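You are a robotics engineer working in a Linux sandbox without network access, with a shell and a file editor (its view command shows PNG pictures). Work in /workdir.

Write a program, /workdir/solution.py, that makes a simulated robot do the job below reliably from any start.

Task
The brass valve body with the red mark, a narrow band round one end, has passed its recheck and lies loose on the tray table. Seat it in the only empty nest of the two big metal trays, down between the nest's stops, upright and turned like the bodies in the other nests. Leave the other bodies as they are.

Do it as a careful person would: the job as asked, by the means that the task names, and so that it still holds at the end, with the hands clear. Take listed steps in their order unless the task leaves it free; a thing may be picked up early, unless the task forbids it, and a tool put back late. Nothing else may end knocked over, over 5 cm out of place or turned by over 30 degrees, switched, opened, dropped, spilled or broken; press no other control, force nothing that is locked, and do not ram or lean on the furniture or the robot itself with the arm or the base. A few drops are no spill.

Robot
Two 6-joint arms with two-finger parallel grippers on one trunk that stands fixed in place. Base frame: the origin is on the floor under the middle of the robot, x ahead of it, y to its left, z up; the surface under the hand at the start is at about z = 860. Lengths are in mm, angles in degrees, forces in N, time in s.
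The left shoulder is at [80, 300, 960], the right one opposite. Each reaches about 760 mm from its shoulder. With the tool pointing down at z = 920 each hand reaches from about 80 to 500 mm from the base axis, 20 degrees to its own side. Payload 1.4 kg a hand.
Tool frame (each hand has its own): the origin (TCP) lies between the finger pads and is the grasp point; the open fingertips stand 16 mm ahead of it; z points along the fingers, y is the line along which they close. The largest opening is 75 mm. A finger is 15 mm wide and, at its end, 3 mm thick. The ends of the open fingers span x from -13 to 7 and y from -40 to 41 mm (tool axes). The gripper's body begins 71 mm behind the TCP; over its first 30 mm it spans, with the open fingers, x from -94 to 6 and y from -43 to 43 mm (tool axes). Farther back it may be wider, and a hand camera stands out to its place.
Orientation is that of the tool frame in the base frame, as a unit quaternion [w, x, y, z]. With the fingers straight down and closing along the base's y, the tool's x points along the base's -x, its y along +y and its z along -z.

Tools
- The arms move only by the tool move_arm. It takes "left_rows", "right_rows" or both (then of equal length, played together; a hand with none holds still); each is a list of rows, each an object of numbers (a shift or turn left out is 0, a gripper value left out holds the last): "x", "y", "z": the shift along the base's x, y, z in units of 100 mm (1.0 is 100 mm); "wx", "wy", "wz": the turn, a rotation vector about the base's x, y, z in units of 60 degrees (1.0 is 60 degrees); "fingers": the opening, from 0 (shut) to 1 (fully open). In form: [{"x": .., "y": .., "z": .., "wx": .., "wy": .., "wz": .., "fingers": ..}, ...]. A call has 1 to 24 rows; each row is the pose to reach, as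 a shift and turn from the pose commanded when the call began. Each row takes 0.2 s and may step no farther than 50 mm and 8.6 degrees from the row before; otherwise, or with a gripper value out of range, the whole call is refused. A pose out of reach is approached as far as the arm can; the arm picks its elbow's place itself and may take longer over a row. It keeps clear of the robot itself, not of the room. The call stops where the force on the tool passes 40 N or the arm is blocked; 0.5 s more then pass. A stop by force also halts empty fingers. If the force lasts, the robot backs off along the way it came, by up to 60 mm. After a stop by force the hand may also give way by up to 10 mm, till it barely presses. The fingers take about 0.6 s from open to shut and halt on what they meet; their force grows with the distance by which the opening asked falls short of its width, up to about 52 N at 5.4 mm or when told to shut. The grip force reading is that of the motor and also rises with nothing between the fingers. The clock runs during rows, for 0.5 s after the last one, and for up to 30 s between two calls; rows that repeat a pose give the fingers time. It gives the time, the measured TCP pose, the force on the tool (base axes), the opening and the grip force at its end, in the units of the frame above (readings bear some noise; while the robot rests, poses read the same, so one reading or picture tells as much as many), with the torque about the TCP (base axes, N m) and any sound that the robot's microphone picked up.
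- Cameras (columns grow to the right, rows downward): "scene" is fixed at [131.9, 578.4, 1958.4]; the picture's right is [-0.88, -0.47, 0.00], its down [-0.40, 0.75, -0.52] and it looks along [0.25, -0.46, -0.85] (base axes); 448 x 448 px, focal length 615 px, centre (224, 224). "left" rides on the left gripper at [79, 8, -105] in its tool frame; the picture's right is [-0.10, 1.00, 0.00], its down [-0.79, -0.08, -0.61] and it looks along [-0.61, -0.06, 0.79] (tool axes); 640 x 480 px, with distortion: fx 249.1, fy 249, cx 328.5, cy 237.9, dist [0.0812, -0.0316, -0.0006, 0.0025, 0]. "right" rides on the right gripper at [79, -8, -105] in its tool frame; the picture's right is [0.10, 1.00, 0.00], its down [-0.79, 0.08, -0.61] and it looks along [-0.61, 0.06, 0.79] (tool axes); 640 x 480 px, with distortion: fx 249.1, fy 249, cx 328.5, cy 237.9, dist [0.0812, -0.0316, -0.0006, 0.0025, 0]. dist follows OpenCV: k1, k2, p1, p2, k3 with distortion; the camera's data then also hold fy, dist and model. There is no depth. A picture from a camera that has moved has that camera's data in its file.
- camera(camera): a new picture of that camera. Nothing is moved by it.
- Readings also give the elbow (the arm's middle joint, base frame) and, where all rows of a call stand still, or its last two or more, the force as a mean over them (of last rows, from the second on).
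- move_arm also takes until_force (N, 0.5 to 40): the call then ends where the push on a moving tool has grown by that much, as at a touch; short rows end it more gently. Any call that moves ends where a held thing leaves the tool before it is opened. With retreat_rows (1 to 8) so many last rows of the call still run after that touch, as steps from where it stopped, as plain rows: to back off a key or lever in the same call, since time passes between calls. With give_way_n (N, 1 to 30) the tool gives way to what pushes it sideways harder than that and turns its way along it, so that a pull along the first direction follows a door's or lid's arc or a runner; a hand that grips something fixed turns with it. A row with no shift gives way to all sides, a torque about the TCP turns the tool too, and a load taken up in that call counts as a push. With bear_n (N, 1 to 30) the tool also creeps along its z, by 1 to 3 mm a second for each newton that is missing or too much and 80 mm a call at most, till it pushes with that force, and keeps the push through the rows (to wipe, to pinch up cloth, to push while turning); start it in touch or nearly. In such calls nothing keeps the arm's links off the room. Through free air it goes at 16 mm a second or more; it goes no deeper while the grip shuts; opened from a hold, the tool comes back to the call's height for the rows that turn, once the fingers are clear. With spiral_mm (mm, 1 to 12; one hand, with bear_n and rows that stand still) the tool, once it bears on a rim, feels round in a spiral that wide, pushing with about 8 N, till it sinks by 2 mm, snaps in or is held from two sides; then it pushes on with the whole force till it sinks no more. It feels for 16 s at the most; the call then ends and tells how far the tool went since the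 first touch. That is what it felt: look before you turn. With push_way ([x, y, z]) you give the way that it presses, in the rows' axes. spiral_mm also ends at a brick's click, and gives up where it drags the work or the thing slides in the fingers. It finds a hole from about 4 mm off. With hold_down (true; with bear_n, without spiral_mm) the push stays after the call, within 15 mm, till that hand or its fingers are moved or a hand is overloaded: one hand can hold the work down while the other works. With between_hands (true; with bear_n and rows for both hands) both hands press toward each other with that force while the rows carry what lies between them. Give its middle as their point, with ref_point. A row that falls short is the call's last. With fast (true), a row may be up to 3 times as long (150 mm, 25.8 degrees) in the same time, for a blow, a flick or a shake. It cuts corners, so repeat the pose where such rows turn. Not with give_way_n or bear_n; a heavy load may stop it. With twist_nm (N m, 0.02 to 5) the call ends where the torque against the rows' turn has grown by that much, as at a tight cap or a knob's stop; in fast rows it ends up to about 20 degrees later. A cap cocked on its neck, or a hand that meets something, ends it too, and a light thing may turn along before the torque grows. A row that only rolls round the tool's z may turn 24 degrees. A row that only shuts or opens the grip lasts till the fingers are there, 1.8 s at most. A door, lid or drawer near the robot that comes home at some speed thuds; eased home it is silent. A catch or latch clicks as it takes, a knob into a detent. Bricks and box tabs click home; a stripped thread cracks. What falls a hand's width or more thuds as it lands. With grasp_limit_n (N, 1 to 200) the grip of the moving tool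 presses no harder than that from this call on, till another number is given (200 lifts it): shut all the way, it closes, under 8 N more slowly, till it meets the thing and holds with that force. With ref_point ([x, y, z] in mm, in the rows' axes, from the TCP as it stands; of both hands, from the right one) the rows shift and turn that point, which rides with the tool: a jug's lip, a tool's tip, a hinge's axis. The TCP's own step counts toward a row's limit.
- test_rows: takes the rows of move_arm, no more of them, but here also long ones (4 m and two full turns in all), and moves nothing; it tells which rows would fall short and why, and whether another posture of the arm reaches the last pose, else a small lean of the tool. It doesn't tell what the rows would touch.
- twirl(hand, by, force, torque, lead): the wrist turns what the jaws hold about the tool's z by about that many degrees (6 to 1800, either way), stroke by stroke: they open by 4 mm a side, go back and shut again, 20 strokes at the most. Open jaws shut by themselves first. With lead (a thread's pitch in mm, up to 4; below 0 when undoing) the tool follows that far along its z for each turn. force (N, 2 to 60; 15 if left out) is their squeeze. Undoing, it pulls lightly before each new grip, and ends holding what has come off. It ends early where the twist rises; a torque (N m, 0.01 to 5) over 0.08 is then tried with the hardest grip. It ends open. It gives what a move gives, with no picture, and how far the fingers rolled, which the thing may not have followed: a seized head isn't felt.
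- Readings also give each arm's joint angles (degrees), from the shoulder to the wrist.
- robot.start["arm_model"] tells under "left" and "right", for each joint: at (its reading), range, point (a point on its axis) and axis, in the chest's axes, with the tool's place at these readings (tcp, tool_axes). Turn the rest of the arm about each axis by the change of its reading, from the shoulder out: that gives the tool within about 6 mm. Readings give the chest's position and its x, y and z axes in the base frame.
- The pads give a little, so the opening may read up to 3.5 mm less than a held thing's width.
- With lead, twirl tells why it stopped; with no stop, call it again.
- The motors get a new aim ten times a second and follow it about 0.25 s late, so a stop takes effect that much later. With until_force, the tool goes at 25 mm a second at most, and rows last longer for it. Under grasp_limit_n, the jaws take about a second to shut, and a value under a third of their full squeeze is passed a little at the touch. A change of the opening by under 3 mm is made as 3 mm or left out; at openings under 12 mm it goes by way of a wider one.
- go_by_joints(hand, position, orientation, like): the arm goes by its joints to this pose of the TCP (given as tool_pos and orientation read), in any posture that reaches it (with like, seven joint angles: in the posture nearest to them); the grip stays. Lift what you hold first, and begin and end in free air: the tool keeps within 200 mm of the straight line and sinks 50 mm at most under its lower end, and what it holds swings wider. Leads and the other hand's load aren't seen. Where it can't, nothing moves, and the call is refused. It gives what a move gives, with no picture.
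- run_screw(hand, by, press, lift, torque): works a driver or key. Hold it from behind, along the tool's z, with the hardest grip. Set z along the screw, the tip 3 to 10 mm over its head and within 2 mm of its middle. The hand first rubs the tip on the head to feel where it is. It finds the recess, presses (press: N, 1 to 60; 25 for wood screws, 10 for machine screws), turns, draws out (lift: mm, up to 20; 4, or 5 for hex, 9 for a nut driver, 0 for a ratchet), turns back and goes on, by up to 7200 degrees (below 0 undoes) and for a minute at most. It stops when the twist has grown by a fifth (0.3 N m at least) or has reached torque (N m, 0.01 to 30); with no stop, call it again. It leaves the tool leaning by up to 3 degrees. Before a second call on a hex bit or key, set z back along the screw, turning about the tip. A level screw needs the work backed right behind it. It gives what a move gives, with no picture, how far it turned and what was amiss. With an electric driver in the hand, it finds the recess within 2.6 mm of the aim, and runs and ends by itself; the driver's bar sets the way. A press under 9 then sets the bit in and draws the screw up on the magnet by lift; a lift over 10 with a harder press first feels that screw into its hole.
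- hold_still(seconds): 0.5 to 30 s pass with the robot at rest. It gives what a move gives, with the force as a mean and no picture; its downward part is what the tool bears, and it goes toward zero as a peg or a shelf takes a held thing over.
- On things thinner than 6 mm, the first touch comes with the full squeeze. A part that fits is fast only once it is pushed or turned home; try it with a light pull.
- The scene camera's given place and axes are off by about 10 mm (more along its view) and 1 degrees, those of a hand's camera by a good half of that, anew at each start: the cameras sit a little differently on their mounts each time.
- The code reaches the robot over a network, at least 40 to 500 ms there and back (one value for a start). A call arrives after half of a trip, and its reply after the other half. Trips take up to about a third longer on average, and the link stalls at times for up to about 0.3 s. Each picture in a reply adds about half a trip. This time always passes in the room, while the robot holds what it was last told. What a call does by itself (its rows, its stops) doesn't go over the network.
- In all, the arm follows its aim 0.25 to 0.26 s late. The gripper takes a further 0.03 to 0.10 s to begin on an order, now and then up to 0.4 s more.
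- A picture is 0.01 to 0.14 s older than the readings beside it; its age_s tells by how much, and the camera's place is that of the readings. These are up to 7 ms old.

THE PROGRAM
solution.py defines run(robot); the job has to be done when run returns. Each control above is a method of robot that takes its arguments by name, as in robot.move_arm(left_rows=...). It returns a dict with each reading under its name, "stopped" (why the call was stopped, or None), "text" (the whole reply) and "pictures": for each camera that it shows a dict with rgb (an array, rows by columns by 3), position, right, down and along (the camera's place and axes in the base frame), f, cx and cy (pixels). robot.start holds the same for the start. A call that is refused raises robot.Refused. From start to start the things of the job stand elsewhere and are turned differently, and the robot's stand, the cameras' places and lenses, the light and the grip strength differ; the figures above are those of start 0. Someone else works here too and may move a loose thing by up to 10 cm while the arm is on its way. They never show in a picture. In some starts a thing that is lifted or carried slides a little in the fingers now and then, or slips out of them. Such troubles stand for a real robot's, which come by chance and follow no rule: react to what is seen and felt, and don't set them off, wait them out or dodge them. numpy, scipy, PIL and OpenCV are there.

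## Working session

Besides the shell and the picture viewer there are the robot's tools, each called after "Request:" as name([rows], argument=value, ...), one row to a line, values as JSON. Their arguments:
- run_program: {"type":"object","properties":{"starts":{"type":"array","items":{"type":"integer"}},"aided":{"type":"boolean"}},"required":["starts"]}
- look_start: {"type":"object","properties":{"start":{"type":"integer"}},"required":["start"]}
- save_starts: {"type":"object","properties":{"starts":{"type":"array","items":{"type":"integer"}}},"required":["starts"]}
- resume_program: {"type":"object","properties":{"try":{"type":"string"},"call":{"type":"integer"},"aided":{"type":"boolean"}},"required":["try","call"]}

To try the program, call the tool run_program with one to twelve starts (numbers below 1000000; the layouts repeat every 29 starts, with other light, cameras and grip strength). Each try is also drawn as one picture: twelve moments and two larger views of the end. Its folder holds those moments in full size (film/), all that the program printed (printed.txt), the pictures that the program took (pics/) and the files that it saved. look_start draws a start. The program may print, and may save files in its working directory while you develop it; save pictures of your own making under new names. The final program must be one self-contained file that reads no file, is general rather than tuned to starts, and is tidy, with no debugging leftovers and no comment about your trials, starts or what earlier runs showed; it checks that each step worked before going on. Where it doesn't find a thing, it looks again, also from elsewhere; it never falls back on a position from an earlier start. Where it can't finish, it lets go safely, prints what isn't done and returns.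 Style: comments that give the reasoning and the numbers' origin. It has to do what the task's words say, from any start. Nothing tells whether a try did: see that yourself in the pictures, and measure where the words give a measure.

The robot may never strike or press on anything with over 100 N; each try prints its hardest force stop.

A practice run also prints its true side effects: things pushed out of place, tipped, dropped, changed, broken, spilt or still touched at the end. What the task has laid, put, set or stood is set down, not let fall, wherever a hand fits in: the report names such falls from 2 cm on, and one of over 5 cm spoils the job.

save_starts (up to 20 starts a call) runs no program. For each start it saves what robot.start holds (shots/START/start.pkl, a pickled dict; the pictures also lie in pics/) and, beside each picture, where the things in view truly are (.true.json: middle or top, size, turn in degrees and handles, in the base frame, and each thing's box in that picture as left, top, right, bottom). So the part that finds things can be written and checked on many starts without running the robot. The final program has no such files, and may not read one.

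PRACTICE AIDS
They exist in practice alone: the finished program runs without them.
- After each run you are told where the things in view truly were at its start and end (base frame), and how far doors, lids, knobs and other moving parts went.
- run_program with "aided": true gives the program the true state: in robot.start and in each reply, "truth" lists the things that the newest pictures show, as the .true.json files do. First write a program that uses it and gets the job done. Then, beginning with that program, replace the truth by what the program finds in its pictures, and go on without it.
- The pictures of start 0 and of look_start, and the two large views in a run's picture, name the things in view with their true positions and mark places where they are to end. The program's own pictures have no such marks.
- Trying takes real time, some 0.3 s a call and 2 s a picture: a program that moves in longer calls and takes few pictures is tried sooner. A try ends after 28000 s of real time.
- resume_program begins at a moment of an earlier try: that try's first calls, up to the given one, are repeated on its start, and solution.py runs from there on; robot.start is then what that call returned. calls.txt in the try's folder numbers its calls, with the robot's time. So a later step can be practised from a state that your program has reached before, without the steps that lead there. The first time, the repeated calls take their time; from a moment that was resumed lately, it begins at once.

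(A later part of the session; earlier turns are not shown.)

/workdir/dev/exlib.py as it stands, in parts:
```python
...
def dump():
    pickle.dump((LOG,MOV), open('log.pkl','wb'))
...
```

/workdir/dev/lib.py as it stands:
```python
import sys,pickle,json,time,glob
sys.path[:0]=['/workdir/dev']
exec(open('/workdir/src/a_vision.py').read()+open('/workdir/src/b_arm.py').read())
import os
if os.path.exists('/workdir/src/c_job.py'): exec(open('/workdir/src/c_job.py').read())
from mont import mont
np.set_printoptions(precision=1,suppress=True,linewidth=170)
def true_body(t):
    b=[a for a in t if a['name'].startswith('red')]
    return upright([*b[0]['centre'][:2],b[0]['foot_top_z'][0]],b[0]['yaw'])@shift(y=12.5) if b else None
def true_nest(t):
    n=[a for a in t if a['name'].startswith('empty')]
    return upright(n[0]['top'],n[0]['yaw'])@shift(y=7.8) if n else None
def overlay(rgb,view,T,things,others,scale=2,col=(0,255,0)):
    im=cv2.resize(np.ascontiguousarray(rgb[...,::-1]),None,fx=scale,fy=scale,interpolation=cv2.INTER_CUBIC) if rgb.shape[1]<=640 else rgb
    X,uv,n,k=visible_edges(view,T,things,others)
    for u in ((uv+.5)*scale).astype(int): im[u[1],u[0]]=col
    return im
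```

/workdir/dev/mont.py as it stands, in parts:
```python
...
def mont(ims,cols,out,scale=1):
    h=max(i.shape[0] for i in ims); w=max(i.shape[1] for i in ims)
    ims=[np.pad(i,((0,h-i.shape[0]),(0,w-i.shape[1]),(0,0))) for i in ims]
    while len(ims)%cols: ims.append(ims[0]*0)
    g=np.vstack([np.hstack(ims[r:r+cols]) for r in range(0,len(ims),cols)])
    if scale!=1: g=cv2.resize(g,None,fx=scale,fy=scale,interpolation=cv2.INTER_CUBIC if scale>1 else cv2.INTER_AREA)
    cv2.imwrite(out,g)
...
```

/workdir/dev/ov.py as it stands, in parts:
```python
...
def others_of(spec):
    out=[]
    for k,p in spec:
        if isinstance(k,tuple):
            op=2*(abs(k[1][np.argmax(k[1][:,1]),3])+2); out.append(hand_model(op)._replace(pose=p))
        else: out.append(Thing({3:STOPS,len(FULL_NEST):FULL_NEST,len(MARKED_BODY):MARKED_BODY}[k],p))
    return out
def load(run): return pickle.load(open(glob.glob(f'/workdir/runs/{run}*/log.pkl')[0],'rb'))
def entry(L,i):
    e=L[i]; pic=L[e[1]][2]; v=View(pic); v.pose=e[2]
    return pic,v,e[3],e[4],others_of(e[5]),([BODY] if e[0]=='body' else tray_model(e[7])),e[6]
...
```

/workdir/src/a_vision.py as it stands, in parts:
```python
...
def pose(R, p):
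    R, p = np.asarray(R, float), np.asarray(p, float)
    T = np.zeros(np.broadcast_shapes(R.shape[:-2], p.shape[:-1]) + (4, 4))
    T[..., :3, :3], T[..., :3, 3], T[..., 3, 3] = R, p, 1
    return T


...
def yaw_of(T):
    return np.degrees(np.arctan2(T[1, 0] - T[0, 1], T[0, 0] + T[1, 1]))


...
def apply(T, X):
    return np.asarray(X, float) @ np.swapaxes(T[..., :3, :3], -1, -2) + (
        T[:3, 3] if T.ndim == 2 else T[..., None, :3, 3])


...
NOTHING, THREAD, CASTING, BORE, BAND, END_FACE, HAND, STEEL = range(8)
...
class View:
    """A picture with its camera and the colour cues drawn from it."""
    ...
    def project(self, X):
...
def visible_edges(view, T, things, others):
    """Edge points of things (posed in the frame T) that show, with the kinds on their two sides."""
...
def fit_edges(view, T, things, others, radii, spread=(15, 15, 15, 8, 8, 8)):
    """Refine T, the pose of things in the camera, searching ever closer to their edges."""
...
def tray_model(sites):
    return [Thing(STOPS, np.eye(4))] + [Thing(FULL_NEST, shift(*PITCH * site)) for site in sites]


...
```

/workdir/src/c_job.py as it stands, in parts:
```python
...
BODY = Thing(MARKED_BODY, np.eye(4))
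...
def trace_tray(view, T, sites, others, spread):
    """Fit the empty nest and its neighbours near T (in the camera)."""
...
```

Request:
run_program(starts=[22,2,3,4,6,9,10,13], aided=true)

```text
start 22: the program ran to its end; ended at 588 s after 253 calls; force stops 0; side effects: none; picture: runs/014_start22/film.png
truly, at the start (base frame, mm): red-marked valve body middle [514.0, -180.0, 885.0], turned 36.0 degrees; empty tray nest top [658.0, 108.0, 880.0], turned 135.0 degrees; brass valve body middle [643.0, 192.0, 905.0], turned 137.0 degrees; brass valve body middle [707.0, 254.0, 905.0], turned 134.0 degrees; brass valve body middle [724.0, 174.0, 905.0], turned 136.0 degrees; brass valve body middle [770.0, 318.0, 905.0], turned 134.0 degrees; brass valve body middle [787.0, 237.0, 905.0], turned 136.0 degrees; brass valve body middle [742.0, 93.0, 905.0], turned 136.0 degrees; brass valve body middle [805.0, 156.0, 905.0], turned 135.0 degrees; brass valve body middle [833.0, 381.0, 905.0], turned 134.0 degrees; brass valve body middle [850.0, 300.0, 905.0], turned 137.0 degrees
truly, at the end (base frame, mm): red-marked valve body middle [528.0, 10.0, 886.0], turned 121.0 degrees; empty tray nest top [658.0, 108.0, 880.0], turned 135.0 degrees; brass valve body middle [643.0, 192.0, 905.0], turned 137.0 degrees; brass valve body middle [707.0, 254.0, 905.0], turned 134.0 degrees
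Starting over: stopped in row 2 (right hand): the held thing left the tool; the commanded pose is now the measured one
Starting over: the nest is not seen
Starting over: stopped in row 3 (left hand): the held thing left the tool; the commanded pose is now the measured one
Starting over: the body is not seen in the fingers
Starting over: the nest is not seen
Starting over: stopped in row 6 (left hand): the held thing left the tool; the commanded pose is now the measured one
Starting over: stopped in row 5 (left hand): the held thing left the tool; the commanded pose is now the measured one
Not done: the marked body is not seated; it would not go into the nest
picks 8 pics 75 []

start 2: the program ran to its end; ended at 197 s after 87 calls; force stops 0; side effects: none; picture: runs/014_start2/film.png
truly, at the start (base frame, mm): red-marked valve body middle [451.0, -78.0, 885.0], turned -55.0 degrees; empty tray nest top [641.0, 11.0, 880.0], turned 90.0 degrees; brass valve body middle [646.0, -268.0, 905.0], turned 92.0 degrees; brass valve body middle [646.0, -451.0, 905.0], turned 90.0 degrees; brass valve body middle [646.0, -128.0, 905.0], turned 91.0 degrees; brass valve body middle [690.0, -381.0, 905.0], turned 91.0 degrees; brass valve body middle [690.0, -199.0, 905.0], turned 89.0 degrees; brass valve body middle [735.0, -269.0, 905.0], turned 88.0 degrees; brass valve body middle [690.0, 81.0, 905.0], turned 92.0 degrees; brass valve body middle [690.0, -522.0, 905.0], turned 89.0 degrees; brass valve body middle [735.0, -451.0, 905.0], turned 92.0 degrees; brass valve body middle [735.0, -130.0, 905.0], turned 89.0 degrees; brass valve body middle [690.0, -59.0, 905.0], turned 91.0 degrees; brass valve body middle [646.0, -592.0, 905.0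], turned 88.0 degrees; brass valve body middle [780.0, -200.0, 905.0], turned 88.0 degrees; brass valve body middle [824.0, -268.0, 905.0], turned 92.0 degrees
truly, at the end (base frame, mm): red-marked valve body middle [644.0, 7.0, 905.0], turned 91.0 degrees; empty tray nest top [641.0, 11.0, 880.0], turned 90.0 degrees; brass valve body middle [646.0, -451.0, 905.0], turned 90.0 degrees; brass valve body middle [646.0, -268.0, 905.0], turned 92.0 degrees; brass valve body middle [690.0, -381.0, 905.0], turned 91.0 degrees; brass valve body middle [646.0, -592.0, 905.0], turned 88.0 degrees; brass valve body middle [690.0, -522.0, 905.0], turned 89.0 degrees; brass valve body middle [646.0, -128.0, 905.0], turned 91.0 degrees; brass valve body middle [690.0, -199.0, 905.0], turned 89.0 degrees
Starting over: the nest is not seen
Starting over: stopped in row 3 (right hand): the held thing left the tool; the commanded pose is now the measured one
The marked body is seated in the nest.
picks 3 pics 26 ['SEATED True [-1.5 -0.5 -0.7  0.4 -0.2  1.2]']

start 3: the program ran to its end; ended at 109 s after 51 calls; force stops 0; side effects: none; picture: runs/014_start3/film.png
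truly, at the start (base frame, mm): red-marked valve body middle [471.0, -125.0, 885.0], turned 67.0 degrees; empty tray nest top [691.0, 11.0, 880.0], turned 90.0 degrees; brass valve body middle [696.0, -268.0, 905.0], turned 92.0 degrees; brass valve body middle [696.0, -451.0, 905.0], turned 90.0 degrees; brass valve body middle [696.0, -128.0, 905.0], turned 91.0 degrees; brass valve body middle [740.0, -381.0, 905.0], turned 91.0 degrees; brass valve body middle [740.0, -199.0, 905.0], turned 89.0 degrees; brass valve body middle [785.0, -269.0, 905.0], turned 88.0 degrees; brass valve body middle [740.0, 81.0, 905.0], turned 92.0 degrees; brass valve body middle [740.0, -522.0, 905.0], turned 89.0 degrees; brass valve body middle [785.0, -451.0, 905.0], turned 92.0 degrees; brass valve body middle [740.0, -59.0, 905.0], turned 91.0 degrees; brass valve body middle [696.0, -592.0, 905.0], turned 88.0 degrees; brass valve body middle [785.0, -130.0, 905.0], turned 89.0 degrees; brass valve body middle [830.0, -382.0, 905.0], turned 91.0 degrees; brass valve body middle [830.0, -200.0, 905.0], turned 88.0 degrees
truly, at the end (base frame, mm): red-marked valve body middle [695.0, 9.0, 905.0], turned 90.0 degrees; empty tray nest top [691.0, 11.0, 880.0], turned 90.0 degrees; brass valve body middle [696.0, -451.0, 905.0], turned 90.0 degrees; brass valve body middle [696.0, -268.0, 905.0], turned 92.0 degrees; brass valve body middle [740.0, -381.0, 905.0], turned 91.0 degrees
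The marked body is seated in the nest.
picks 1 pics 16 ['SEATED True [-0.9 -0.5 -0.1 -0.1 -0.  -0.2]']

start 4: the program ran to its end; ended at 210 s after 100 calls; force stops 0; side effects: none; picture: runs/014_start4/film.png
truly, at the start (base frame, mm): red-marked valve body middle [428.0, -16.0, 885.0], turned -139.0 degrees; empty tray nest top [641.0, 11.0, 880.0], turned 90.0 degrees; brass valve body middle [646.0, -268.0, 905.0], turned 92.0 degrees; brass valve body middle [646.0, -451.0, 905.0], turned 90.0 degrees; brass valve body middle [646.0, -128.0, 905.0], turned 91.0 degrees; brass valve body middle [690.0, -381.0, 905.0], turned 91.0 degrees; brass valve body middle [690.0, -199.0, 905.0], turned 89.0 degrees; brass valve body middle [735.0, -269.0, 905.0], turned 88.0 degrees; brass valve body middle [690.0, 81.0, 905.0], turned 92.0 degrees; brass valve body middle [690.0, -522.0, 905.0], turned 89.0 degrees; brass valve body middle [735.0, -451.0, 905.0], turned 92.0 degrees; brass valve body middle [735.0, -130.0, 905.0], turned 89.0 degrees; brass valve body middle [690.0, -59.0, 905.0], turned 91.0 degrees; brass valve body middle [646.0, -592.0, 905.0], turned 88.0 degrees; brass valve body middle [780.0, -382.0, 905.0], turned 91.0 degrees; brass valve body middle [780.0, -200.0, 905.0], turned 88.0 degrees
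truly, at the end (base frame, mm): red-marked valve body middle [644.0, 7.0, 905.0], turned 89.0 degrees; empty tray nest top [641.0, 11.0, 880.0], turned 90.0 degrees; brass valve body middle [646.0, -451.0, 905.0], turned 90.0 degrees; brass valve body middle [646.0, -268.0, 905.0], turned 92.0 degrees; brass valve body middle [690.0, -381.0, 905.0], turned 91.0 degrees; brass valve body middle [646.0, -592.0, 905.0], turned 88.0 degrees; brass valve body middle [690.0, -522.0, 905.0], turned 89.0 degrees; brass valve body middle [646.0, -128.0, 905.0], turned 91.0 degrees; brass valve body middle [690.0, -199.0, 905.0], turned 89.0 degrees
Starting over: the nest is not seen
The marked body is seated in the nest.
picks 3 pics 29 ['SEATED True [-1.9  0.2 -0.5 -0.2 -0.4 -0.8]']

start 6: the program ran to its end; ended at 311 s after 173 calls; force stops 0; side effects: none; picture: runs/014_start6/film.png
truly, at the start (base frame, mm): red-marked valve body middle [500.0, -42.0, 885.0], turned 72.0 degrees; empty tray nest top [641.0, 11.0, 880.0], turned 90.0 degrees; brass valve body middle [646.0, -268.0, 905.0], turned 92.0 degrees; brass valve body middle [646.0, -451.0, 905.0], turned 90.0 degrees; brass valve body middle [646.0, -128.0, 905.0], turned 91.0 degrees; brass valve body middle [690.0, -381.0, 905.0], turned 91.0 degrees; brass valve body middle [690.0, -199.0, 905.0], turned 89.0 degrees; brass valve body middle [735.0, -269.0, 905.0], turned 88.0 degrees; brass valve body middle [690.0, -522.0, 905.0], turned 89.0 degrees; brass valve body middle [735.0, -451.0, 905.0], turned 92.0 degrees; brass valve body middle [690.0, 81.0, 905.0], turned 92.0 degrees; brass valve body middle [735.0, -130.0, 905.0], turned 89.0 degrees; brass valve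 body middle [690.0, -59.0, 905.0], turned 91.0 degrees; brass valve body middle [646.0, -592.0, 905.0], turned 88.0 degrees; brass valve body middle [780.0, -382.0, 905.0], turned 91.0 degrees; brass valve body middle [780.0, -200.0, 905.0], turned 88.0 degrees
truly, at the end (base frame, mm): red-marked valve body middle [647.0, 6.0, 905.0], turned 91.0 degrees; empty tray nest top [641.0, 11.0, 880.0], turned 90.0 degrees; brass valve body middle [646.0, -451.0, 905.0], turned 90.0 degrees; brass valve body middle [646.0, -268.0, 905.0], turned 92.0 degrees; brass valve body middle [690.0, -381.0, 905.0], turned 91.0 degrees; brass valve body middle [646.0, -592.0, 905.0], turned 88.0 degrees; brass valve body middle [690.0, -522.0, 905.0], turned 89.0 degrees; brass valve body middle [646.0, -128.0, 905.0], turned 91.0 degrees; brass valve body middle [690.0, -199.0, 905.0], turned 89.0 degrees
Starting over: the nest is not seen
Starting over: the nest is not seen
Starting over: the nest is not seen
Starting over: the nest is not seen
The marked body is seated in the nest.
picks 5 pics 46 ['SEATED True [-5.4 -1.6  0.6 -0.1  0.3  1. ]']

start 9: the program ran to its end; ended at 130 s after 64 calls; force stops 0; side effects: none; picture: runs/014_start9/film.png
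truly, at the start (base frame, mm): red-marked valve body middle [496.0, -75.0, 885.0], turned -154.0 degrees; empty tray nest top [691.0, 11.0, 880.0], turned 90.0 degrees; brass valve body middle [696.0, -268.0, 905.0], turned 92.0 degrees; brass valve body middle [696.0, -451.0, 905.0], turned 90.0 degrees; brass valve body middle [696.0, -128.0, 905.0], turned 91.0 degrees; brass valve body middle [740.0, -381.0, 905.0], turned 91.0 degrees; brass valve body middle [740.0, -199.0, 905.0], turned 89.0 degrees; brass valve body middle [785.0, -269.0, 905.0], turned 88.0 degrees; brass valve body middle [740.0, -522.0, 905.0], turned 89.0 degrees; brass valve body middle [740.0, 81.0, 905.0], turned 92.0 degrees; brass valve body middle [785.0, -451.0, 905.0], turned 92.0 degrees; brass valve body middle [696.0, -592.0, 905.0], turned 88.0 degrees; brass valve body middle [740.0, -59.0, 905.0], turned 91.0 degrees; brass valve body middle [785.0, -130.0, 905.0], turned 89.0 degrees; brass valve body middle [830.0, -382.0, 905.0], turned 91.0 degrees; brass valve body middle [830.0, -200.0, 905.0], turned 88.0 degrees
truly, at the end (base frame, mm): red-marked valve body middle [695.0, 6.0, 905.0], turned 91.0 degrees; empty tray nest top [691.0, 11.0, 880.0], turned 90.0 degrees; brass valve body middle [696.0, -451.0, 905.0], turned 90.0 degrees; brass valve body middle [696.0, -268.0, 905.0], turned 92.0 degrees; brass valve body middle [740.0, -381.0, 905.0], turned 91.0 degrees
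The marked body is seated in the nest.
picks 2 pics 18 ['SEATED True [-4.  -1.4 -0.2  0.2 -0.2  1. ]']

start 10: the program ran to its end; ended at 203 s after 107 calls; force stops 0; side effects: none; picture: runs/014_start10/film.png
truly, at the start (base frame, mm): red-marked valve body middle [521.0, -70.0, 885.0], turned -78.0 degrees; empty tray nest top [641.0, 11.0, 880.0], turned 90.0 degrees; brass valve body middle [646.0, -268.0, 905.0], turned 92.0 degrees; brass valve body middle [646.0, -451.0, 905.0], turned 90.0 degrees; brass valve body middle [690.0, -381.0, 905.0], turned 91.0 degrees; brass valve body middle [646.0, -128.0, 905.0], turned 91.0 degrees; brass valve body middle [690.0, -199.0, 905.0], turned 89.0 degrees; brass valve body middle [735.0, -269.0, 905.0], turned 88.0 degrees; brass valve body middle [690.0, -522.0, 905.0], turned 89.0 degrees; brass valve body middle [690.0, 81.0, 905.0], turned 92.0 degrees; brass valve body middle [735.0, -451.0, 905.0], turned 92.0 degrees; brass valve body middle [735.0, -130.0, 905.0], turned 89.0 degrees; brass valve body middle [690.0, -59.0, 905.0], turned 91.0 degrees; brass valve body middle [646.0, -592.0, 905.0], turned 88.0 degrees; brass valve body middle [780.0, -382.0, 905.0], turned 91.0 degrees; brass valve body middle [780.0, -200.0, 905.0], turned 88.0 degrees
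truly, at the end (base frame, mm): red-marked valve body middle [646.0, 6.0, 905.0], turned 91.0 degrees; empty tray nest top [641.0, 11.0, 880.0], turned 90.0 degrees; brass valve body middle [646.0, -451.0, 905.0], turned 90.0 degrees; brass valve body middle [646.0, -268.0, 905.0], turned 92.0 degrees; brass valve body middle [690.0, -381.0, 905.0], turned 91.0 degrees; brass valve body middle [646.0, -592.0, 905.0], turned 88.0 degrees; brass valve body middle [690.0, -522.0, 905.0], turned 89.0 degrees; brass valve body middle [646.0, -128.0, 905.0], turned 91.0 degrees; brass valve body middle [690.0, -199.0, 905.0], turned 89.0 degrees
Starting over: the nest is not seen
The marked body is seated in the nest.
picks 3 pics 29 ['SEATED True [-4.2 -1.6 -0.1  0.2 -0.5  0.8]']

start 13: the program ran to its end; ended at 93 s after 41 calls; force stops 0; side effects: none; picture: runs/014_start13/film.png
truly, at the start (base frame, mm): red-marked valve body middle [528.0, -28.0, 885.0], turned 98.0 degrees; empty tray nest top [641.0, 111.0, 880.0], turned 90.0 degrees; brass valve body middle [646.0, -351.0, 905.0], turned 90.0 degrees; brass valve body middle [646.0, -168.0, 905.0], turned 92.0 degrees; brass valve body middle [690.0, -281.0, 905.0], turned 91.0 degrees; brass valve body middle [646.0, -492.0, 905.0], turned 88.0 degrees; brass valve body middle [690.0, -422.0, 905.0], turned 89.0 degrees; brass valve body middle [690.0, 181.0, 905.0], turned 92.0 degrees; brass valve body middle [690.0, -99.0, 905.0], turned 89.0 degrees; brass valve body middle [735.0, -169.0, 905.0], turned 88.0 degrees; brass valve body middle [646.0, -28.0, 905.0], turned 91.0 degrees; brass valve body middle [780.0, -282.0, 905.0], turned 91.0 degrees; brass valve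 body middle [735.0, -491.0, 905.0], turned 90.0 degrees; brass valve body middle [735.0, 111.0, 905.0], turned 91.0 degrees; brass valve body middle [690.0, -561.0, 905.0], turned 89.0 degrees; brass valve body middle [690.0, 41.0, 905.0], turned 91.0 degrees
truly, at the end (base frame, mm): red-marked valve body middle [648.0, 112.0, 905.0], turned 91.0 degrees; empty tray nest top [641.0, 111.0, 880.0], turned 90.0 degrees; brass valve body middle [646.0, -351.0, 905.0], turned 90.0 degrees; brass valve body middle [646.0, -492.0, 905.0], turned 88.0 degrees; brass valve body middle [690.0, -422.0, 905.0], turned 89.0 degrees; brass valve body middle [690.0, -281.0, 905.0], turned 91.0 degrees; brass valve body middle [646.0, -168.0, 905.0], turned 92.0 degrees; brass valve body middle [646.0, -630.0, 905.0], turned 91.0 degrees; brass valve body middle [690.0, -561.0, 905.0], turned 89.0 degrees; brass valve body middle [735.0, -351.0, 905.0], turned 92.0 degrees; brass valve body middle [690.0, 181.0, 905.0], turned 92.0 degrees
The marked body is seated in the nest.
picks 1 pics 13 ['SEATED True [ 1.7 -2.6  0.9  0.3 -0.2  0.5]']
```

```bash
cd /workdir; cut -c1-200 runs/014_start6/trace.txt | grep -v "score 0.0" | grep  "tray\|HOLD\|PLAN\|#pic\|SEAT" | head -70
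```

```text
#pic 4 call 5 scene ([500.0, -42.0, 885.0], 72.0, 0)
#pic 6 call 7 left ([500.0, -42.0, 885.0], 72.0, 0)
  tray 7 sup 0.54 steel 0.9 moved [-9.9  5.3 -9.6  1.7 -1.1 -0.6] sites 14
  tray 8 sup 0.54 steel 0.9 moved [-44.9   5.3  -9.6   1.7  -1.1  -0.6] sites 14
  tray 9 sup 0.54 steel 0.9 moved [25.1  5.3 -9.6  1.7 -1.1 -0.6] sites 14
  tray 10 sup 0.54 steel 0.9 moved [ -9.9 -24.7  -9.6   1.7  -1.1  -0.6] sites 14
  tray 11 sup 0.54 steel 0.9 moved [-10.   35.3  -9.7   1.7  -1.1  -0.6] sites 14
#pic 13 call 9 scene ([500.0, -42.0, 885.0], 72.0, 0)
#pic 15 call 11 right ([500.0, -42.0, 885.0], 72.0, 0)
PLAN body [490.  -26.4 860. ] 77 right turn 300 lean 56 nest
#pic 21 call 13 right ([500.0, -42.0, 885.0], 72.0, 0)
  tray 22 sup 0.56 steel 0.84 moved [ 7.1  5.   2.  -1.4  1.1  5.3] sites 14
  tray 23 sup 0.56 steel 0.84 moved [-27.9   5.    2.   -1.4   1.1   5.3] sites 14
  tray 24 sup 0.56 steel 0.84 moved [42.1  5.   2.  -1.4  1.1  5.3] sites 14
  tray 25 sup 0.56 steel 0.84 moved [  7.1 -25.    2.   -1.4   1.1   5.3] sites 14
  tray 26 sup 0.55 steel 0.84 moved [ 7.1 35.   2.  -1.4  1.1  5.3] sites 14
#pic 28 call 15 right ([500.0, -42.0, 885.0], 72.0, 0)
PLAN body [489.3 -31.  860.6] 75 right turn 300 lean 56 nest
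#pic 35 call 17 right ([500.0, -42.0, 885.0], 72.0, 0)
#pic 38 call 19 right ([500.0, -42.0, 885.0], 72.0, 0)
#pic 41 call 23 right ([500.0, -43.0, 909.0], 71.0, 1)
  HOLD [-3.9  5.1 41.8] [-59.4   1.5  56.1] in nest 
#pic 44 call 25 right ([533.0, 10.0, 920.0], 91.0, 2)
  tray 46 sup 0.5 steel 0.72 moved [-0.1 -4.8  3.6 -0.9  1.  -0.2] sites 12
  HOLD [-3.   5.1 42.2] [-59.8   0.6  55.8] in nest [  0.6 114.6  16.7   0.5  -2.1   0.5]
#pic 48 call 27 right ([647.0, 15.0, 922.0], 91.0, 1)
  tray 50 sup 0.28 steel 0.39 moved [-4.6 -4.2 -0.1  2.1  0.3  0.1] sites 12
#pic 60 call 40 right ([540.0, 10.0, 885.0], 91.0, 0)
PLAN body [524.9  17.2 859.6] 92 right turn 300 lean 56 nest
#pic 66 call 42 right ([540.0, 10.0, 885.0], 91.0, 0)
PLAN body [525.8  16.7 860.5] 93 right turn 300 lean 56 nest
#pic 73 call 44 right ([540.0, 10.0, 885.0], 91.0, 0)
#pic 76 call 46 right ([540.0, 10.0, 885.0], 91.0, 0)
#pic 79 call 50 right ([541.0, 11.0, 906.0], 90.0, 0)
  HOLD [-2.8  3.4 41.3] [-59.9   0.8  55.6] in nest 
#pic 82 call 52 right ([536.0, 5.0, 921.0], 89.0, 0)
  tray 84 sup 0.49 steel 0.72 moved [ 2.1  0.1  1.4  0.3 -0.1  0.2] sites 12
  HOLD [-2.4  3.  41.6] [-60.    0.7  54.6] in nest [ -3.2 109.7  17.   -1.6  -0.7  -0.2]
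#pic 87 call 55 right ([643.0, 16.0, 925.0], 89.0, 1)
  tray 89 sup 0.3 steel 0.47 moved [-7.7 -3.7 -1.2  0.9 -1.2  2.4] sites 12
#pic 98 call 67 right ([537.0, 9.0, 885.0], 89.0, 0)
PLAN body [523.8  19.  858.7] 91 right turn 300 lean 56 nest
#pic 104 call 69 right ([537.0, 9.0, 885.0], 89.0, 0)
PLAN body [522.4  16.6 860.2] 91 right turn 300 lean 56 nest
#pic 111 call 71 right ([537.0, 9.0, 885.0], 89.0, 0)
#pic 114 call 73 right ([537.0, 9.0, 885.0], 89.0, 0)
#pic 117 call 77 right ([538.0, 11.0, 907.0], 88.0, 1)
  HOLD [-3.4  5.4 42.5] [-59.8   0.4  56.2] in nest 
#pic 120 call 79 right ([536.0, 13.0, 922.0], 90.0, 0)
  tray 122 sup 0.41 steel 0.68 moved [-1.8 -1.  -0.3 -0.2  0.3 -0.1] sites 12
  HOLD [-3.   4.7 42.6] [-59.6   0.5  55.7] in nest [  3.2 111.4  19.6  -0.6  -0.9   0.1]
#pic 125 call 82 right ([648.0, 17.0, 921.0], 90.0, 1)
  tray 127 sup 0.31 steel 0.45 moved [-4.1 -4.8 -1.7  1.2 -0.1  0.1] sites 12
  HOLD [-3.   3.9 43. ] [-59.2   0.8  55.1] in nest [ 5.5  5.4 19.3 -2.2 -0.1 -0.6]
#pic 131 call 86 right ([653.0, 13.0, 922.0], 91.0, 1)
  tray 133 sup 0.27 steel 0.35 moved [-1.3  1.2  0.8  1.5 -0.6  0.8] sites 12
#pic 143 call 99 right ([547.0, 4.0, 885.0], 91.0, 0)
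PLAN body [532.5  15.8 858.8] 93 right turn 300 lean 56 nest
#pic 149 call 101 right ([547.0, 4.0, 885.0], 91.0, 0)
PLAN body [533.   11.5 860. ] 92 right turn 300 lean 56 nest
#pic 157 call 104 right ([547.0, 4.0, 885.0], 91.0, 0)
#pic 160 call 106 right ([547.0, 4.0, 885.0], 91.0, 0)
#pic 163 call 110 right ([547.0, 4.0, 906.0], 90.0, 0)
  HOLD [-1.7  3.  40.1] [-59.6  -0.3  55.1] in nest 
#pic 167 call 113 right ([542.0, 2.0, 920.0], 90.0, 1)
  tray 169 sup 0.47 steel 0.72 moved [ 6.   5.8  2.  -1.1 -0.1  0. ] sites 12
  HOLD [-1.6  3.1 40.2] [-59.3  -0.5  54.8] in nest [ -6.8 104.5  15.4  -1.5  -1.7  -0.2]
#pic 172 call 116 right ([645.0, 18.0, 925.0], 90.0, 2)
  tray 174 sup 0.29 steel 0.45 moved [-8.5 -2.9 -0.1  1.1 -1.1  2.2] sites 12
#pic 184 call 129 right ([540.0, 12.0, 885.0], 89.0, 0)
```

```bash
cd /workdir; python3 - <<'E'
exec(open('/workdir/dev/ov.py').read().split("if __name__")[0])
L=load('014_start6'); ims=[]
for i in (46,50,89,133):
    pic,v,T0,T,oth,things,_=entry(L,i)
    ims.append(overlay(pic['rgb'],v,T,things,oth,1.5)[::-1,::-1])
print(L[50][7])
mont(ims,2,'dev/a.png')
E
```

```text
[(1, 1), (-1, 1), (0, 2), (1, 3), (-2, 2), (-2, 0), (-1, 3), (0, 4), (-3, 3), (-3, 1), (-2, 4), (-4, 4)]
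```

View /workdir/dev/a.png

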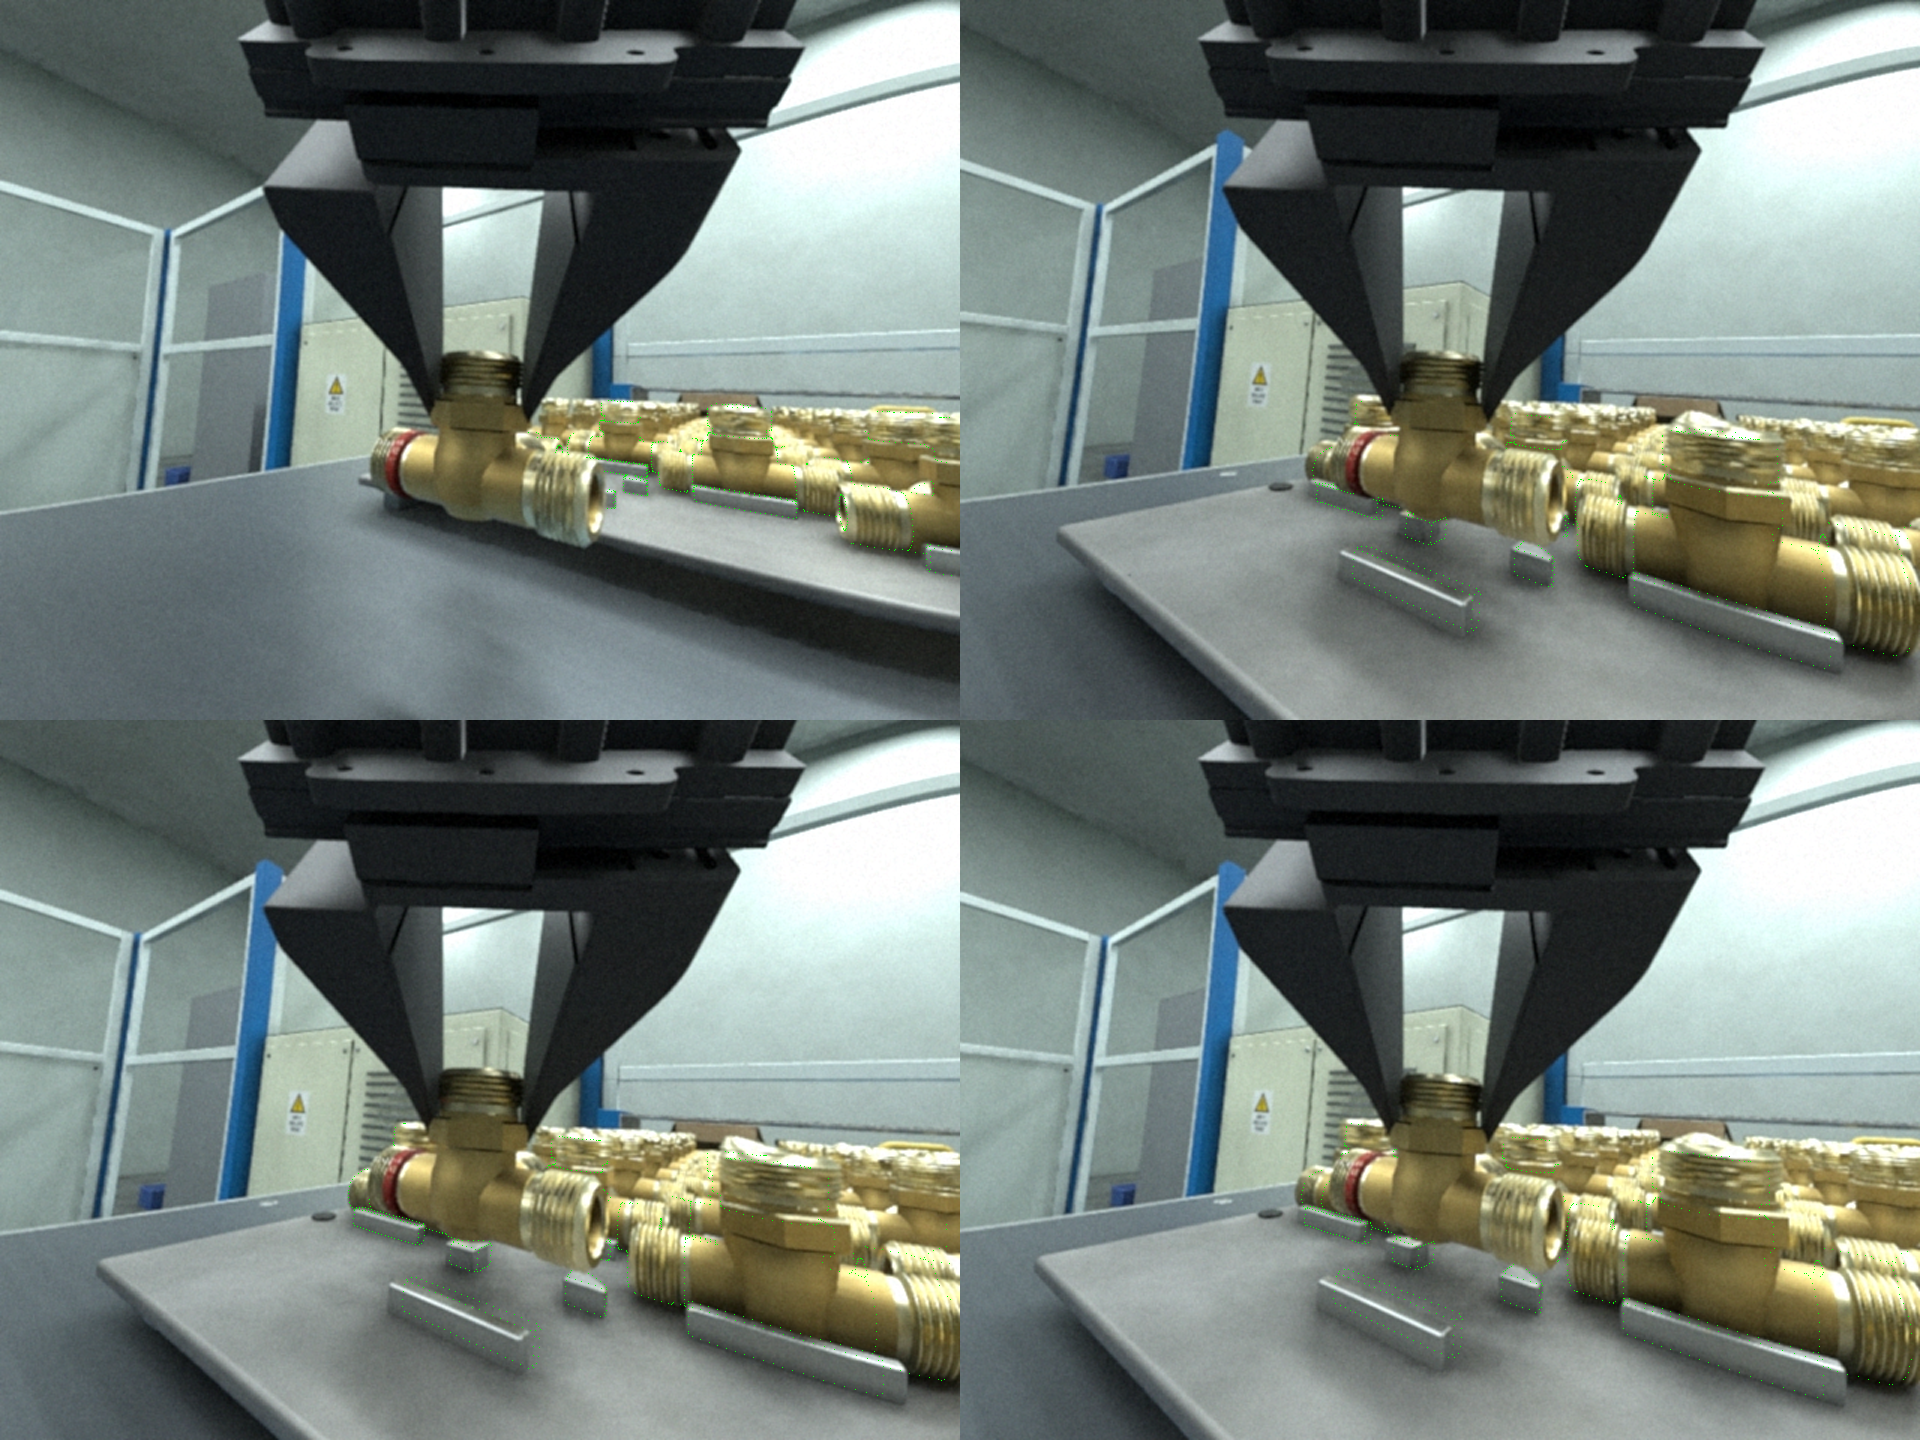

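```bash
cd /workdir; cat > dev/mkset.py <<'E'
# collect held-over-tray pictures with truth -> dev/heldset.pkl
exec(open('/workdir/dev/ov.py').read().split("if __name__")[0])
out=[]
for d in sorted(glob.glob('/workdir/runs/01*/log.pkl')+glob.glob('/workdir/runs/0[2-9]*/log.pkl')):
    L=pickle.load(open(d,'rb')); run=d.split('/')[-2]; N=None; k=0
    for i,e in enumerate(L):
        if e[0]=='pic' and e[3] and true_nest(e[3]) is not None: N=true_nest(e[3])
        if e[0]=='tray' and L[i-1][0]=='body' and L[i-1][1]==e[1]:
            t=L[e[1]][3]
            b=[a for a in t or [] if a['name'].startswith('red')]
            if not b or N is None: continue
            k+=1
            if k>9: break
            out.append(dict(run=run,i=i,pic=L[e[1]][2],pose=e[2],T0=e[3],T=e[4],others=e[5],sites=e[7],spread=e[6],B0=L[i-1][3],B=L[i-1][4],true=apply(inv(N),b[0]['centre']),yaw=(b[0]['yaw']-yaw_of(N)+180)%360-180))
pickle.dump(out,open('/workdir/dev/heldset.pkl','wb')); print(len(out))
E
python3 dev/mkset.py
cat > dev/evalset.py <<'E'
exec(open('/workdir/dev/ov.py').read().split("if __name__")[0])
from multiprocessing import Pool
os.environ['OMP_NUM_THREADS']='1'
D=pickle.load(open('/workdir/dev/heldset.pkl','rb'))
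if len(sys.argv)>1 and sys.argv[1]!='-': exec(open(sys.argv[1]).read())
def one(k):
    d=D[k]; v=View(d['pic']); v.pose=d['pose']; t=time.time()
    f=trace_tray(v,d['T0'],d['sites'],others_of(d['others']),d['spread'])
    rel=inv(f.pose)@d['B']
    return np.r_[apply(rel,[0,-12.5,25])-d['true'],yaw_of(rel)-d['yaw'],f.support,f.steel,time.time()-t],f.pose
with Pool(2) as p: R=p.map(one,range(len(D)))
pickle.dump(R,open('/workdir/dev/evalres.pkl','wb'))
E=np.array([r[0] for r in R]); far=np.array([d['true'][1]>50 for d in D])
for k,(d,e) in enumerate(zip(D,E)):
    if norm(e[:3])>float(os.environ.get('TH',3)) or e[4]<.35: print(k,d['run'],d['i'],'true',d['true'].round(),'err',e[:4],e[4:6].round(2).tolist())
for name,m in (('gate',far),('near',~far)):
    print(name,m.sum(),'mean',E[m,:4].mean(0),'rms',np.sqrt((E[m,:4]**2).mean(0)),'max',abs(E[m,:4]).max(0),'sup',np.percentile(E[m,4],[0,10,50]).round(2).tolist(),'steel',np.percentile(E[m,5],[0,10,50]).round(2).tolist(),'t',E[m,6].mean().round(2))
E
OMP_NUM_THREADS=1 python3 dev/evalset.py
```

```text
90
18 011_start7 38 true [-2. 99. 42.] err [-1.1  2.8  0.5 -0.4] [0.59, 1.0]
22 013_start11 75 true [ 1. 99. 39.] err [-0.4 -2.6 -3.8  0.7] [0.62, 0.0]
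23 013_start11 80 true [  3. -10.  48.] err [ 1.  -4.3 -2.7  0.5] [0.63, 0.69]
24 013_start11 86 true [ 1. -9. 44.] err [ 0.5 -3.4 -2.2 -0.2] [0.63, 0.69]
25 013_start11 93 true [-3. -9. 28.] err [ 0.5 -3.6 -2.7 -0.8] [0.61, 0.95]
34 013_start28 77 true [ 2. 99. 43.] err [-3.2 -0.5  1.  -1.2] [0.39, 0.8]
38 013_start8 63 true [-1. 98. 42.] err [0.4 3.9 0.9 0.9] [0.64, 0.94]
44 014_start10 101 true [ -2. -15.  28.] err [ 1.   4.1  0.5 -1.1] [0.26, 0.69]
45 014_start10 138 true [-5. 99. 45.] err [ 2.  -0.5  2.4  0.5] [0.46, 0.66]
46 014_start10 144 true [  0. -12.  43.] err [ 1.7  1.2  0.5 -1.9] [0.34, 0.66]
53 014_start2 76 true [ -8. 104.  42.] err [ 2.7 -1.6 -0.7  2.9] [0.47, 0.74]
54 014_start2 80 true [ -4. -13.  44.] err [3.1 0.8 0.2 2.8] [0.27, 0.38]
56 014_start2 113 true [  0. -14.  44.] err [ 2.4 -2.5 -0.2 -1.2] [0.43, 0.67]
59 014_start22 108 true [-1. 99. 42.] err [-2.5 -1.9  0.4 -0.2] [0.49, 0.69]
60 014_start22 112 true [-1. -8. 42.] err [ 0.3 -0.2  0.9  0.6] [0.29, 0.6]
62 014_start22 211 true [ 1. 94. 43.] err [-2.6 -1.4  1.2  0.6] [0.5, 0.76]
63 014_start22 218 true [-4. -7. 42.] err [ 3.5 -2.4 -0.6  8.9] [0.18, 0.36]
72 014_start4 97 true [ -1. -13.  45.] err [-0.2  2.3  0.8 -1.1] [0.29, 0.66]
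74 014_start4 137 true [ 2. -8. 43.] err [ 2.6 -1.7 -0.4  1.4] [0.51, 0.8]
75 014_start4 141 true [ -4. -10.  44.] err [ 2.8 -1.8  0.2  0.4] [0.48, 0.83]
78 014_start6 50 true [  4. -14.  42.] err [-0.4  6.5  2.3 -0.4] [0.28, 0.39]
80 014_start6 89 true [  5. -10.  45.] err [ 1.9  4.5  1.5 -1.9] [0.3, 0.47]
81 014_start6 122 true [ 2. 97. 42.] err [0.8 1.9 2.7 0.1] [0.41, 0.68]
82 014_start6 127 true [  6. -15.  41.] err [-0.7  8.7  3.8 -0.6] [0.31, 0.45]
83 014_start6 133 true [  2. -20.  42.] err [-1.2  8.7  2.3 -1.7] [0.27, 0.35]
85 014_start6 174 true [  7. -12.  45.] err [ 2.9  3.6  0.2 -1.7] [0.29, 0.45]
86 014_start9 70 true [-4. 97. 44.] err [0.9 1.6 2.8 0.1] [0.59, 0.77]
gate 26 mean [-0.   0.7  0.9  0.3] rms [1.6 1.7 1.6 0.9] max [3.2 3.9 3.8 2.9] sup [0.39, 0.45, 0.49] steel [0.0, 0.59, 0.73] t 1.12
near 64 mean [ 0.7  0.4  0.2 -0.3] rms [1.3 2.3 1.  1.5] max [3.5 8.7 3.8 8.9] sup [0.18, 0.29, 0.5] steel [0.35, 0.45, 0.68] t 1.4
```

```bash
cd /workdir; cat > dev/var1.py <<'E'
def stop_shifts(view, T, things, others, count):
    X, _, normals, kinds = visible_edges(view, T, things, others)
    steel = ((kinds >= STEEL) | (kinds == NOTHING)).all(0) & (norm(X[:, :2], axis=1) < 110)
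    if steel.sum() < 20:
        return []
    X, normals = apply(T, X[steel]), normals[steel]
    bare = 1 - cv2.dilate(view.brass, np.ones((3, 3)))
    down, right = np.gradient(cv2.GaussianBlur(np.log(view.light), (0, 0), 1.0)) * bare
    span = np.arange(-10, 10.1, 0.5)
    tries = np.stack(np.meshgrid(span, span, span[::4], indexing="ij"), -1)
    uv = view.project(X + tries[..., None, :])
    u, v = np.moveaxis(np.clip(uv + 0.5, 0, view.size - 1).astype(int), -1, 0)
    score = np.minimum(abs(right[v, u] * normals[:, 0] + down[v, u] * normals[:, 1]), 0.04).mean(-1)
    peaks = score == maximum_filter(score, (7, 7, 5))
    return [pose(np.eye(3), d) @ T for d in tries[peaks][np.argsort(-score[peaks])[:count]]]

def trace_tray(view, T, sites, others, spread):
    things = tray_model(sites)
    fits = [fit_edges(view, S, things, others, (3, 2, 2), (4,4,4,1.5,1.5,2)) for S in [T] + stop_shifts(view, T, things, others, 2)]
    return max(fits, key=lambda f: f.support + f.steel)
E
OMP_NUM_THREADS=1 python3 dev/evalset.py dev/var1.py
```

```text
0 010_start18 44 true [ -2. 102.  41.] err [ 0.4  4.6  3.7 -0.7] [0.36, 0.71]
15 011_start1 33 true [  2. 103.  47.] err [-0.6  6.1  3.4 -1.4] [0.43, 0.73]
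22 013_start11 75 true [ 1. 99. 39.] err [-0.4 -2.7 -3.7  0.7] [0.64, 0.0]
23 013_start11 80 true [  3. -10.  48.] err [ 1.1 -4.2 -2.6  0.4] [0.63, 0.55]
24 013_start11 86 true [ 1. -9. 44.] err [ 0.9 -2.4 -1.9 -0.8] [0.49, 0.62]
25 013_start11 93 true [-3. -9. 28.] err [ 0.6 -3.6 -2.7 -0.8] [0.61, 0.95]
26 013_start12 68 true [  2. 100.  42.] err [-1.3  1.6  3.3  0.8] [0.47, 0.75]
34 013_start28 77 true [ 2. 99. 43.] err [-3.4 -0.4  1.2 -1.1] [0.39, 0.76]
42 014_start10 89 true [ -3. 101.  44.] err [ 2.5 -1.3  3.1 -0. ] [0.45, 0.6]
43 014_start10 93 true [ -1. -12.  44.] err [ 3.4 -1.6  0.3  0.2] [0.47, 0.58]
45 014_start10 138 true [-5. 99. 45.] err [ 3.5 -1.7  1.1  0.1] [0.45, 0.66]
48 014_start10 155 true [ -6. -12.  27.] err [ 3.2 -1.5 -0.4 -0.7] [0.4, 0.88]
49 014_start13 40 true [-2. 99. 41.] err [-0.5  4.2  2.   0.1] [0.48, 0.63]
53 014_start2 76 true [ -8. 104.  42.] err [3.7 0.7 3.8 2.2] [0.29, 0.6]
54 014_start2 80 true [ -4. -13.  44.] err [ 5.1 -4.7 -0.1  2.2] [0.38, 0.57]
56 014_start2 113 true [  0. -14.  44.] err [ 2.3 -2.4 -0.1 -1. ] [0.41, 0.61]
58 014_start2 125 true [ -4. -10.  27.] err [ 1.4 -0.3  1.2 -1.5] [0.24, 0.62]
59 014_start22 108 true [-1. 99. 42.] err [-2.6 -2.1  0.8 -0.2] [0.48, 0.77]
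60 014_start22 112 true [-1. -8. 42.] err [-0.2 -0.9  0.2  0.2] [0.34, 0.82]
61 014_start22 169 true [  1. 103.  42.] err [0.2 1.6 3.2 0.2] [0.39, 0.76]
62 014_start22 211 true [ 1. 94. 43.] err [-2.3 -0.8  1.9  0.6] [0.49, 0.79]
63 014_start22 218 true [-4. -7. 42.] err [-1.7 -6.7 -4.3  8. ] [0.32, 0.76]
64 014_start3 47 true [ -3. 104.  45.] err [ 1.4  2.3  1.4 -0.1] [0.55, 0.86]
71 014_start4 93 true [  2. -10.  45.] err [ 2.5 -1.   0.4 -0.2] [0.27, 0.55]
73 014_start4 131 true [-8. 97. 46.] err [-0.2  6.5  5.6  1.5] [0.28, 0.69]
74 014_start4 137 true [ 2. -8. 43.] err [ 2.6 -2.5 -0.1  1.4] [0.48, 0.53]
75 014_start4 141 true [ -4. -10.  44.] err [ 2.9 -1.9  0.2  0.3] [0.47, 0.84]
76 014_start4 148 true [ -4. -11.  26.] err [0.4 1.5 1.6 0.1] [0.25, 0.61]
79 014_start6 84 true [-6. 97. 41.] err [ 3.  -1.   3.2  0.6] [0.47, 0.69]
80 014_start6 89 true [  5. -10.  45.] err [ 2.1 -2.2  0.5  0.5] [0.4, 0.62]
81 014_start6 122 true [ 2. 97. 42.] err [0.7 2.4 2.9 0.1] [0.42, 0.7]
84 014_start6 169 true [-9. 91. 40.] err [-0.2 15.2  2.6 -0.4] [0.18, 0.81]
86 014_start9 70 true [-4. 97. 44.] err [0.9 1.6 3.  0.1] [0.58, 0.7]
gate 26 mean [0.2 1.9 2.  0.2] rms [1.7 4.  2.6 0.8] max [ 3.7 15.2  5.6  2.2] sup [0.18, 0.32, 0.47] steel [0.0, 0.6, 0.74] t 2.32
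near 64 mean [ 0.7 -0.5  0.2 -0.1] rms [1.4 1.6 1.  1.3] max [5.1 6.7 4.3 8. ] sup [0.24, 0.37, 0.48] steel [0.52, 0.57, 0.68] t 2.54
```

```bash
cd /workdir; cat > dev/showset.py <<'E'
exec(open('/workdir/dev/ov.py').read().split("if __name__")[0])
D=pickle.load(open('/workdir/dev/heldset.pkl','rb')); R=pickle.load(open('/workdir/dev/evalres.pkl','rb')); ims=[]; S=2.2
for k in map(int,sys.argv[1:]):
    d=D[k]; v=View(d['pic']); v.pose=d['pose']; oth=others_of(d['others'])
    im=cv2.resize(np.ascontiguousarray(d['pic']['rgb'][...,::-1]),None,fx=S,fy=S,interpolation=cv2.INTER_CUBIC)
    for T,th,o,col in ((R[k][1],tray_model(d['sites']),oth,(0,255,0)),(d['B'],[BODY],oth[:1],(255,0,255))):
        for u in ((visible_edges(v,T,th,o)[1]+.5)*S).astype(int): im[u[1]:u[1]+2,u[0]:u[0]+2]=col
    im=im[::-1,::-1]; ims.append(im[int(215*S):int(470*S),int(200*S):int(640*S)] if 1 else im)
mont(ims,2,'/workdir/dev/a.png')
E
python3 dev/showset.py 75 48 54 25 63 23
```

```text
(no output)
```

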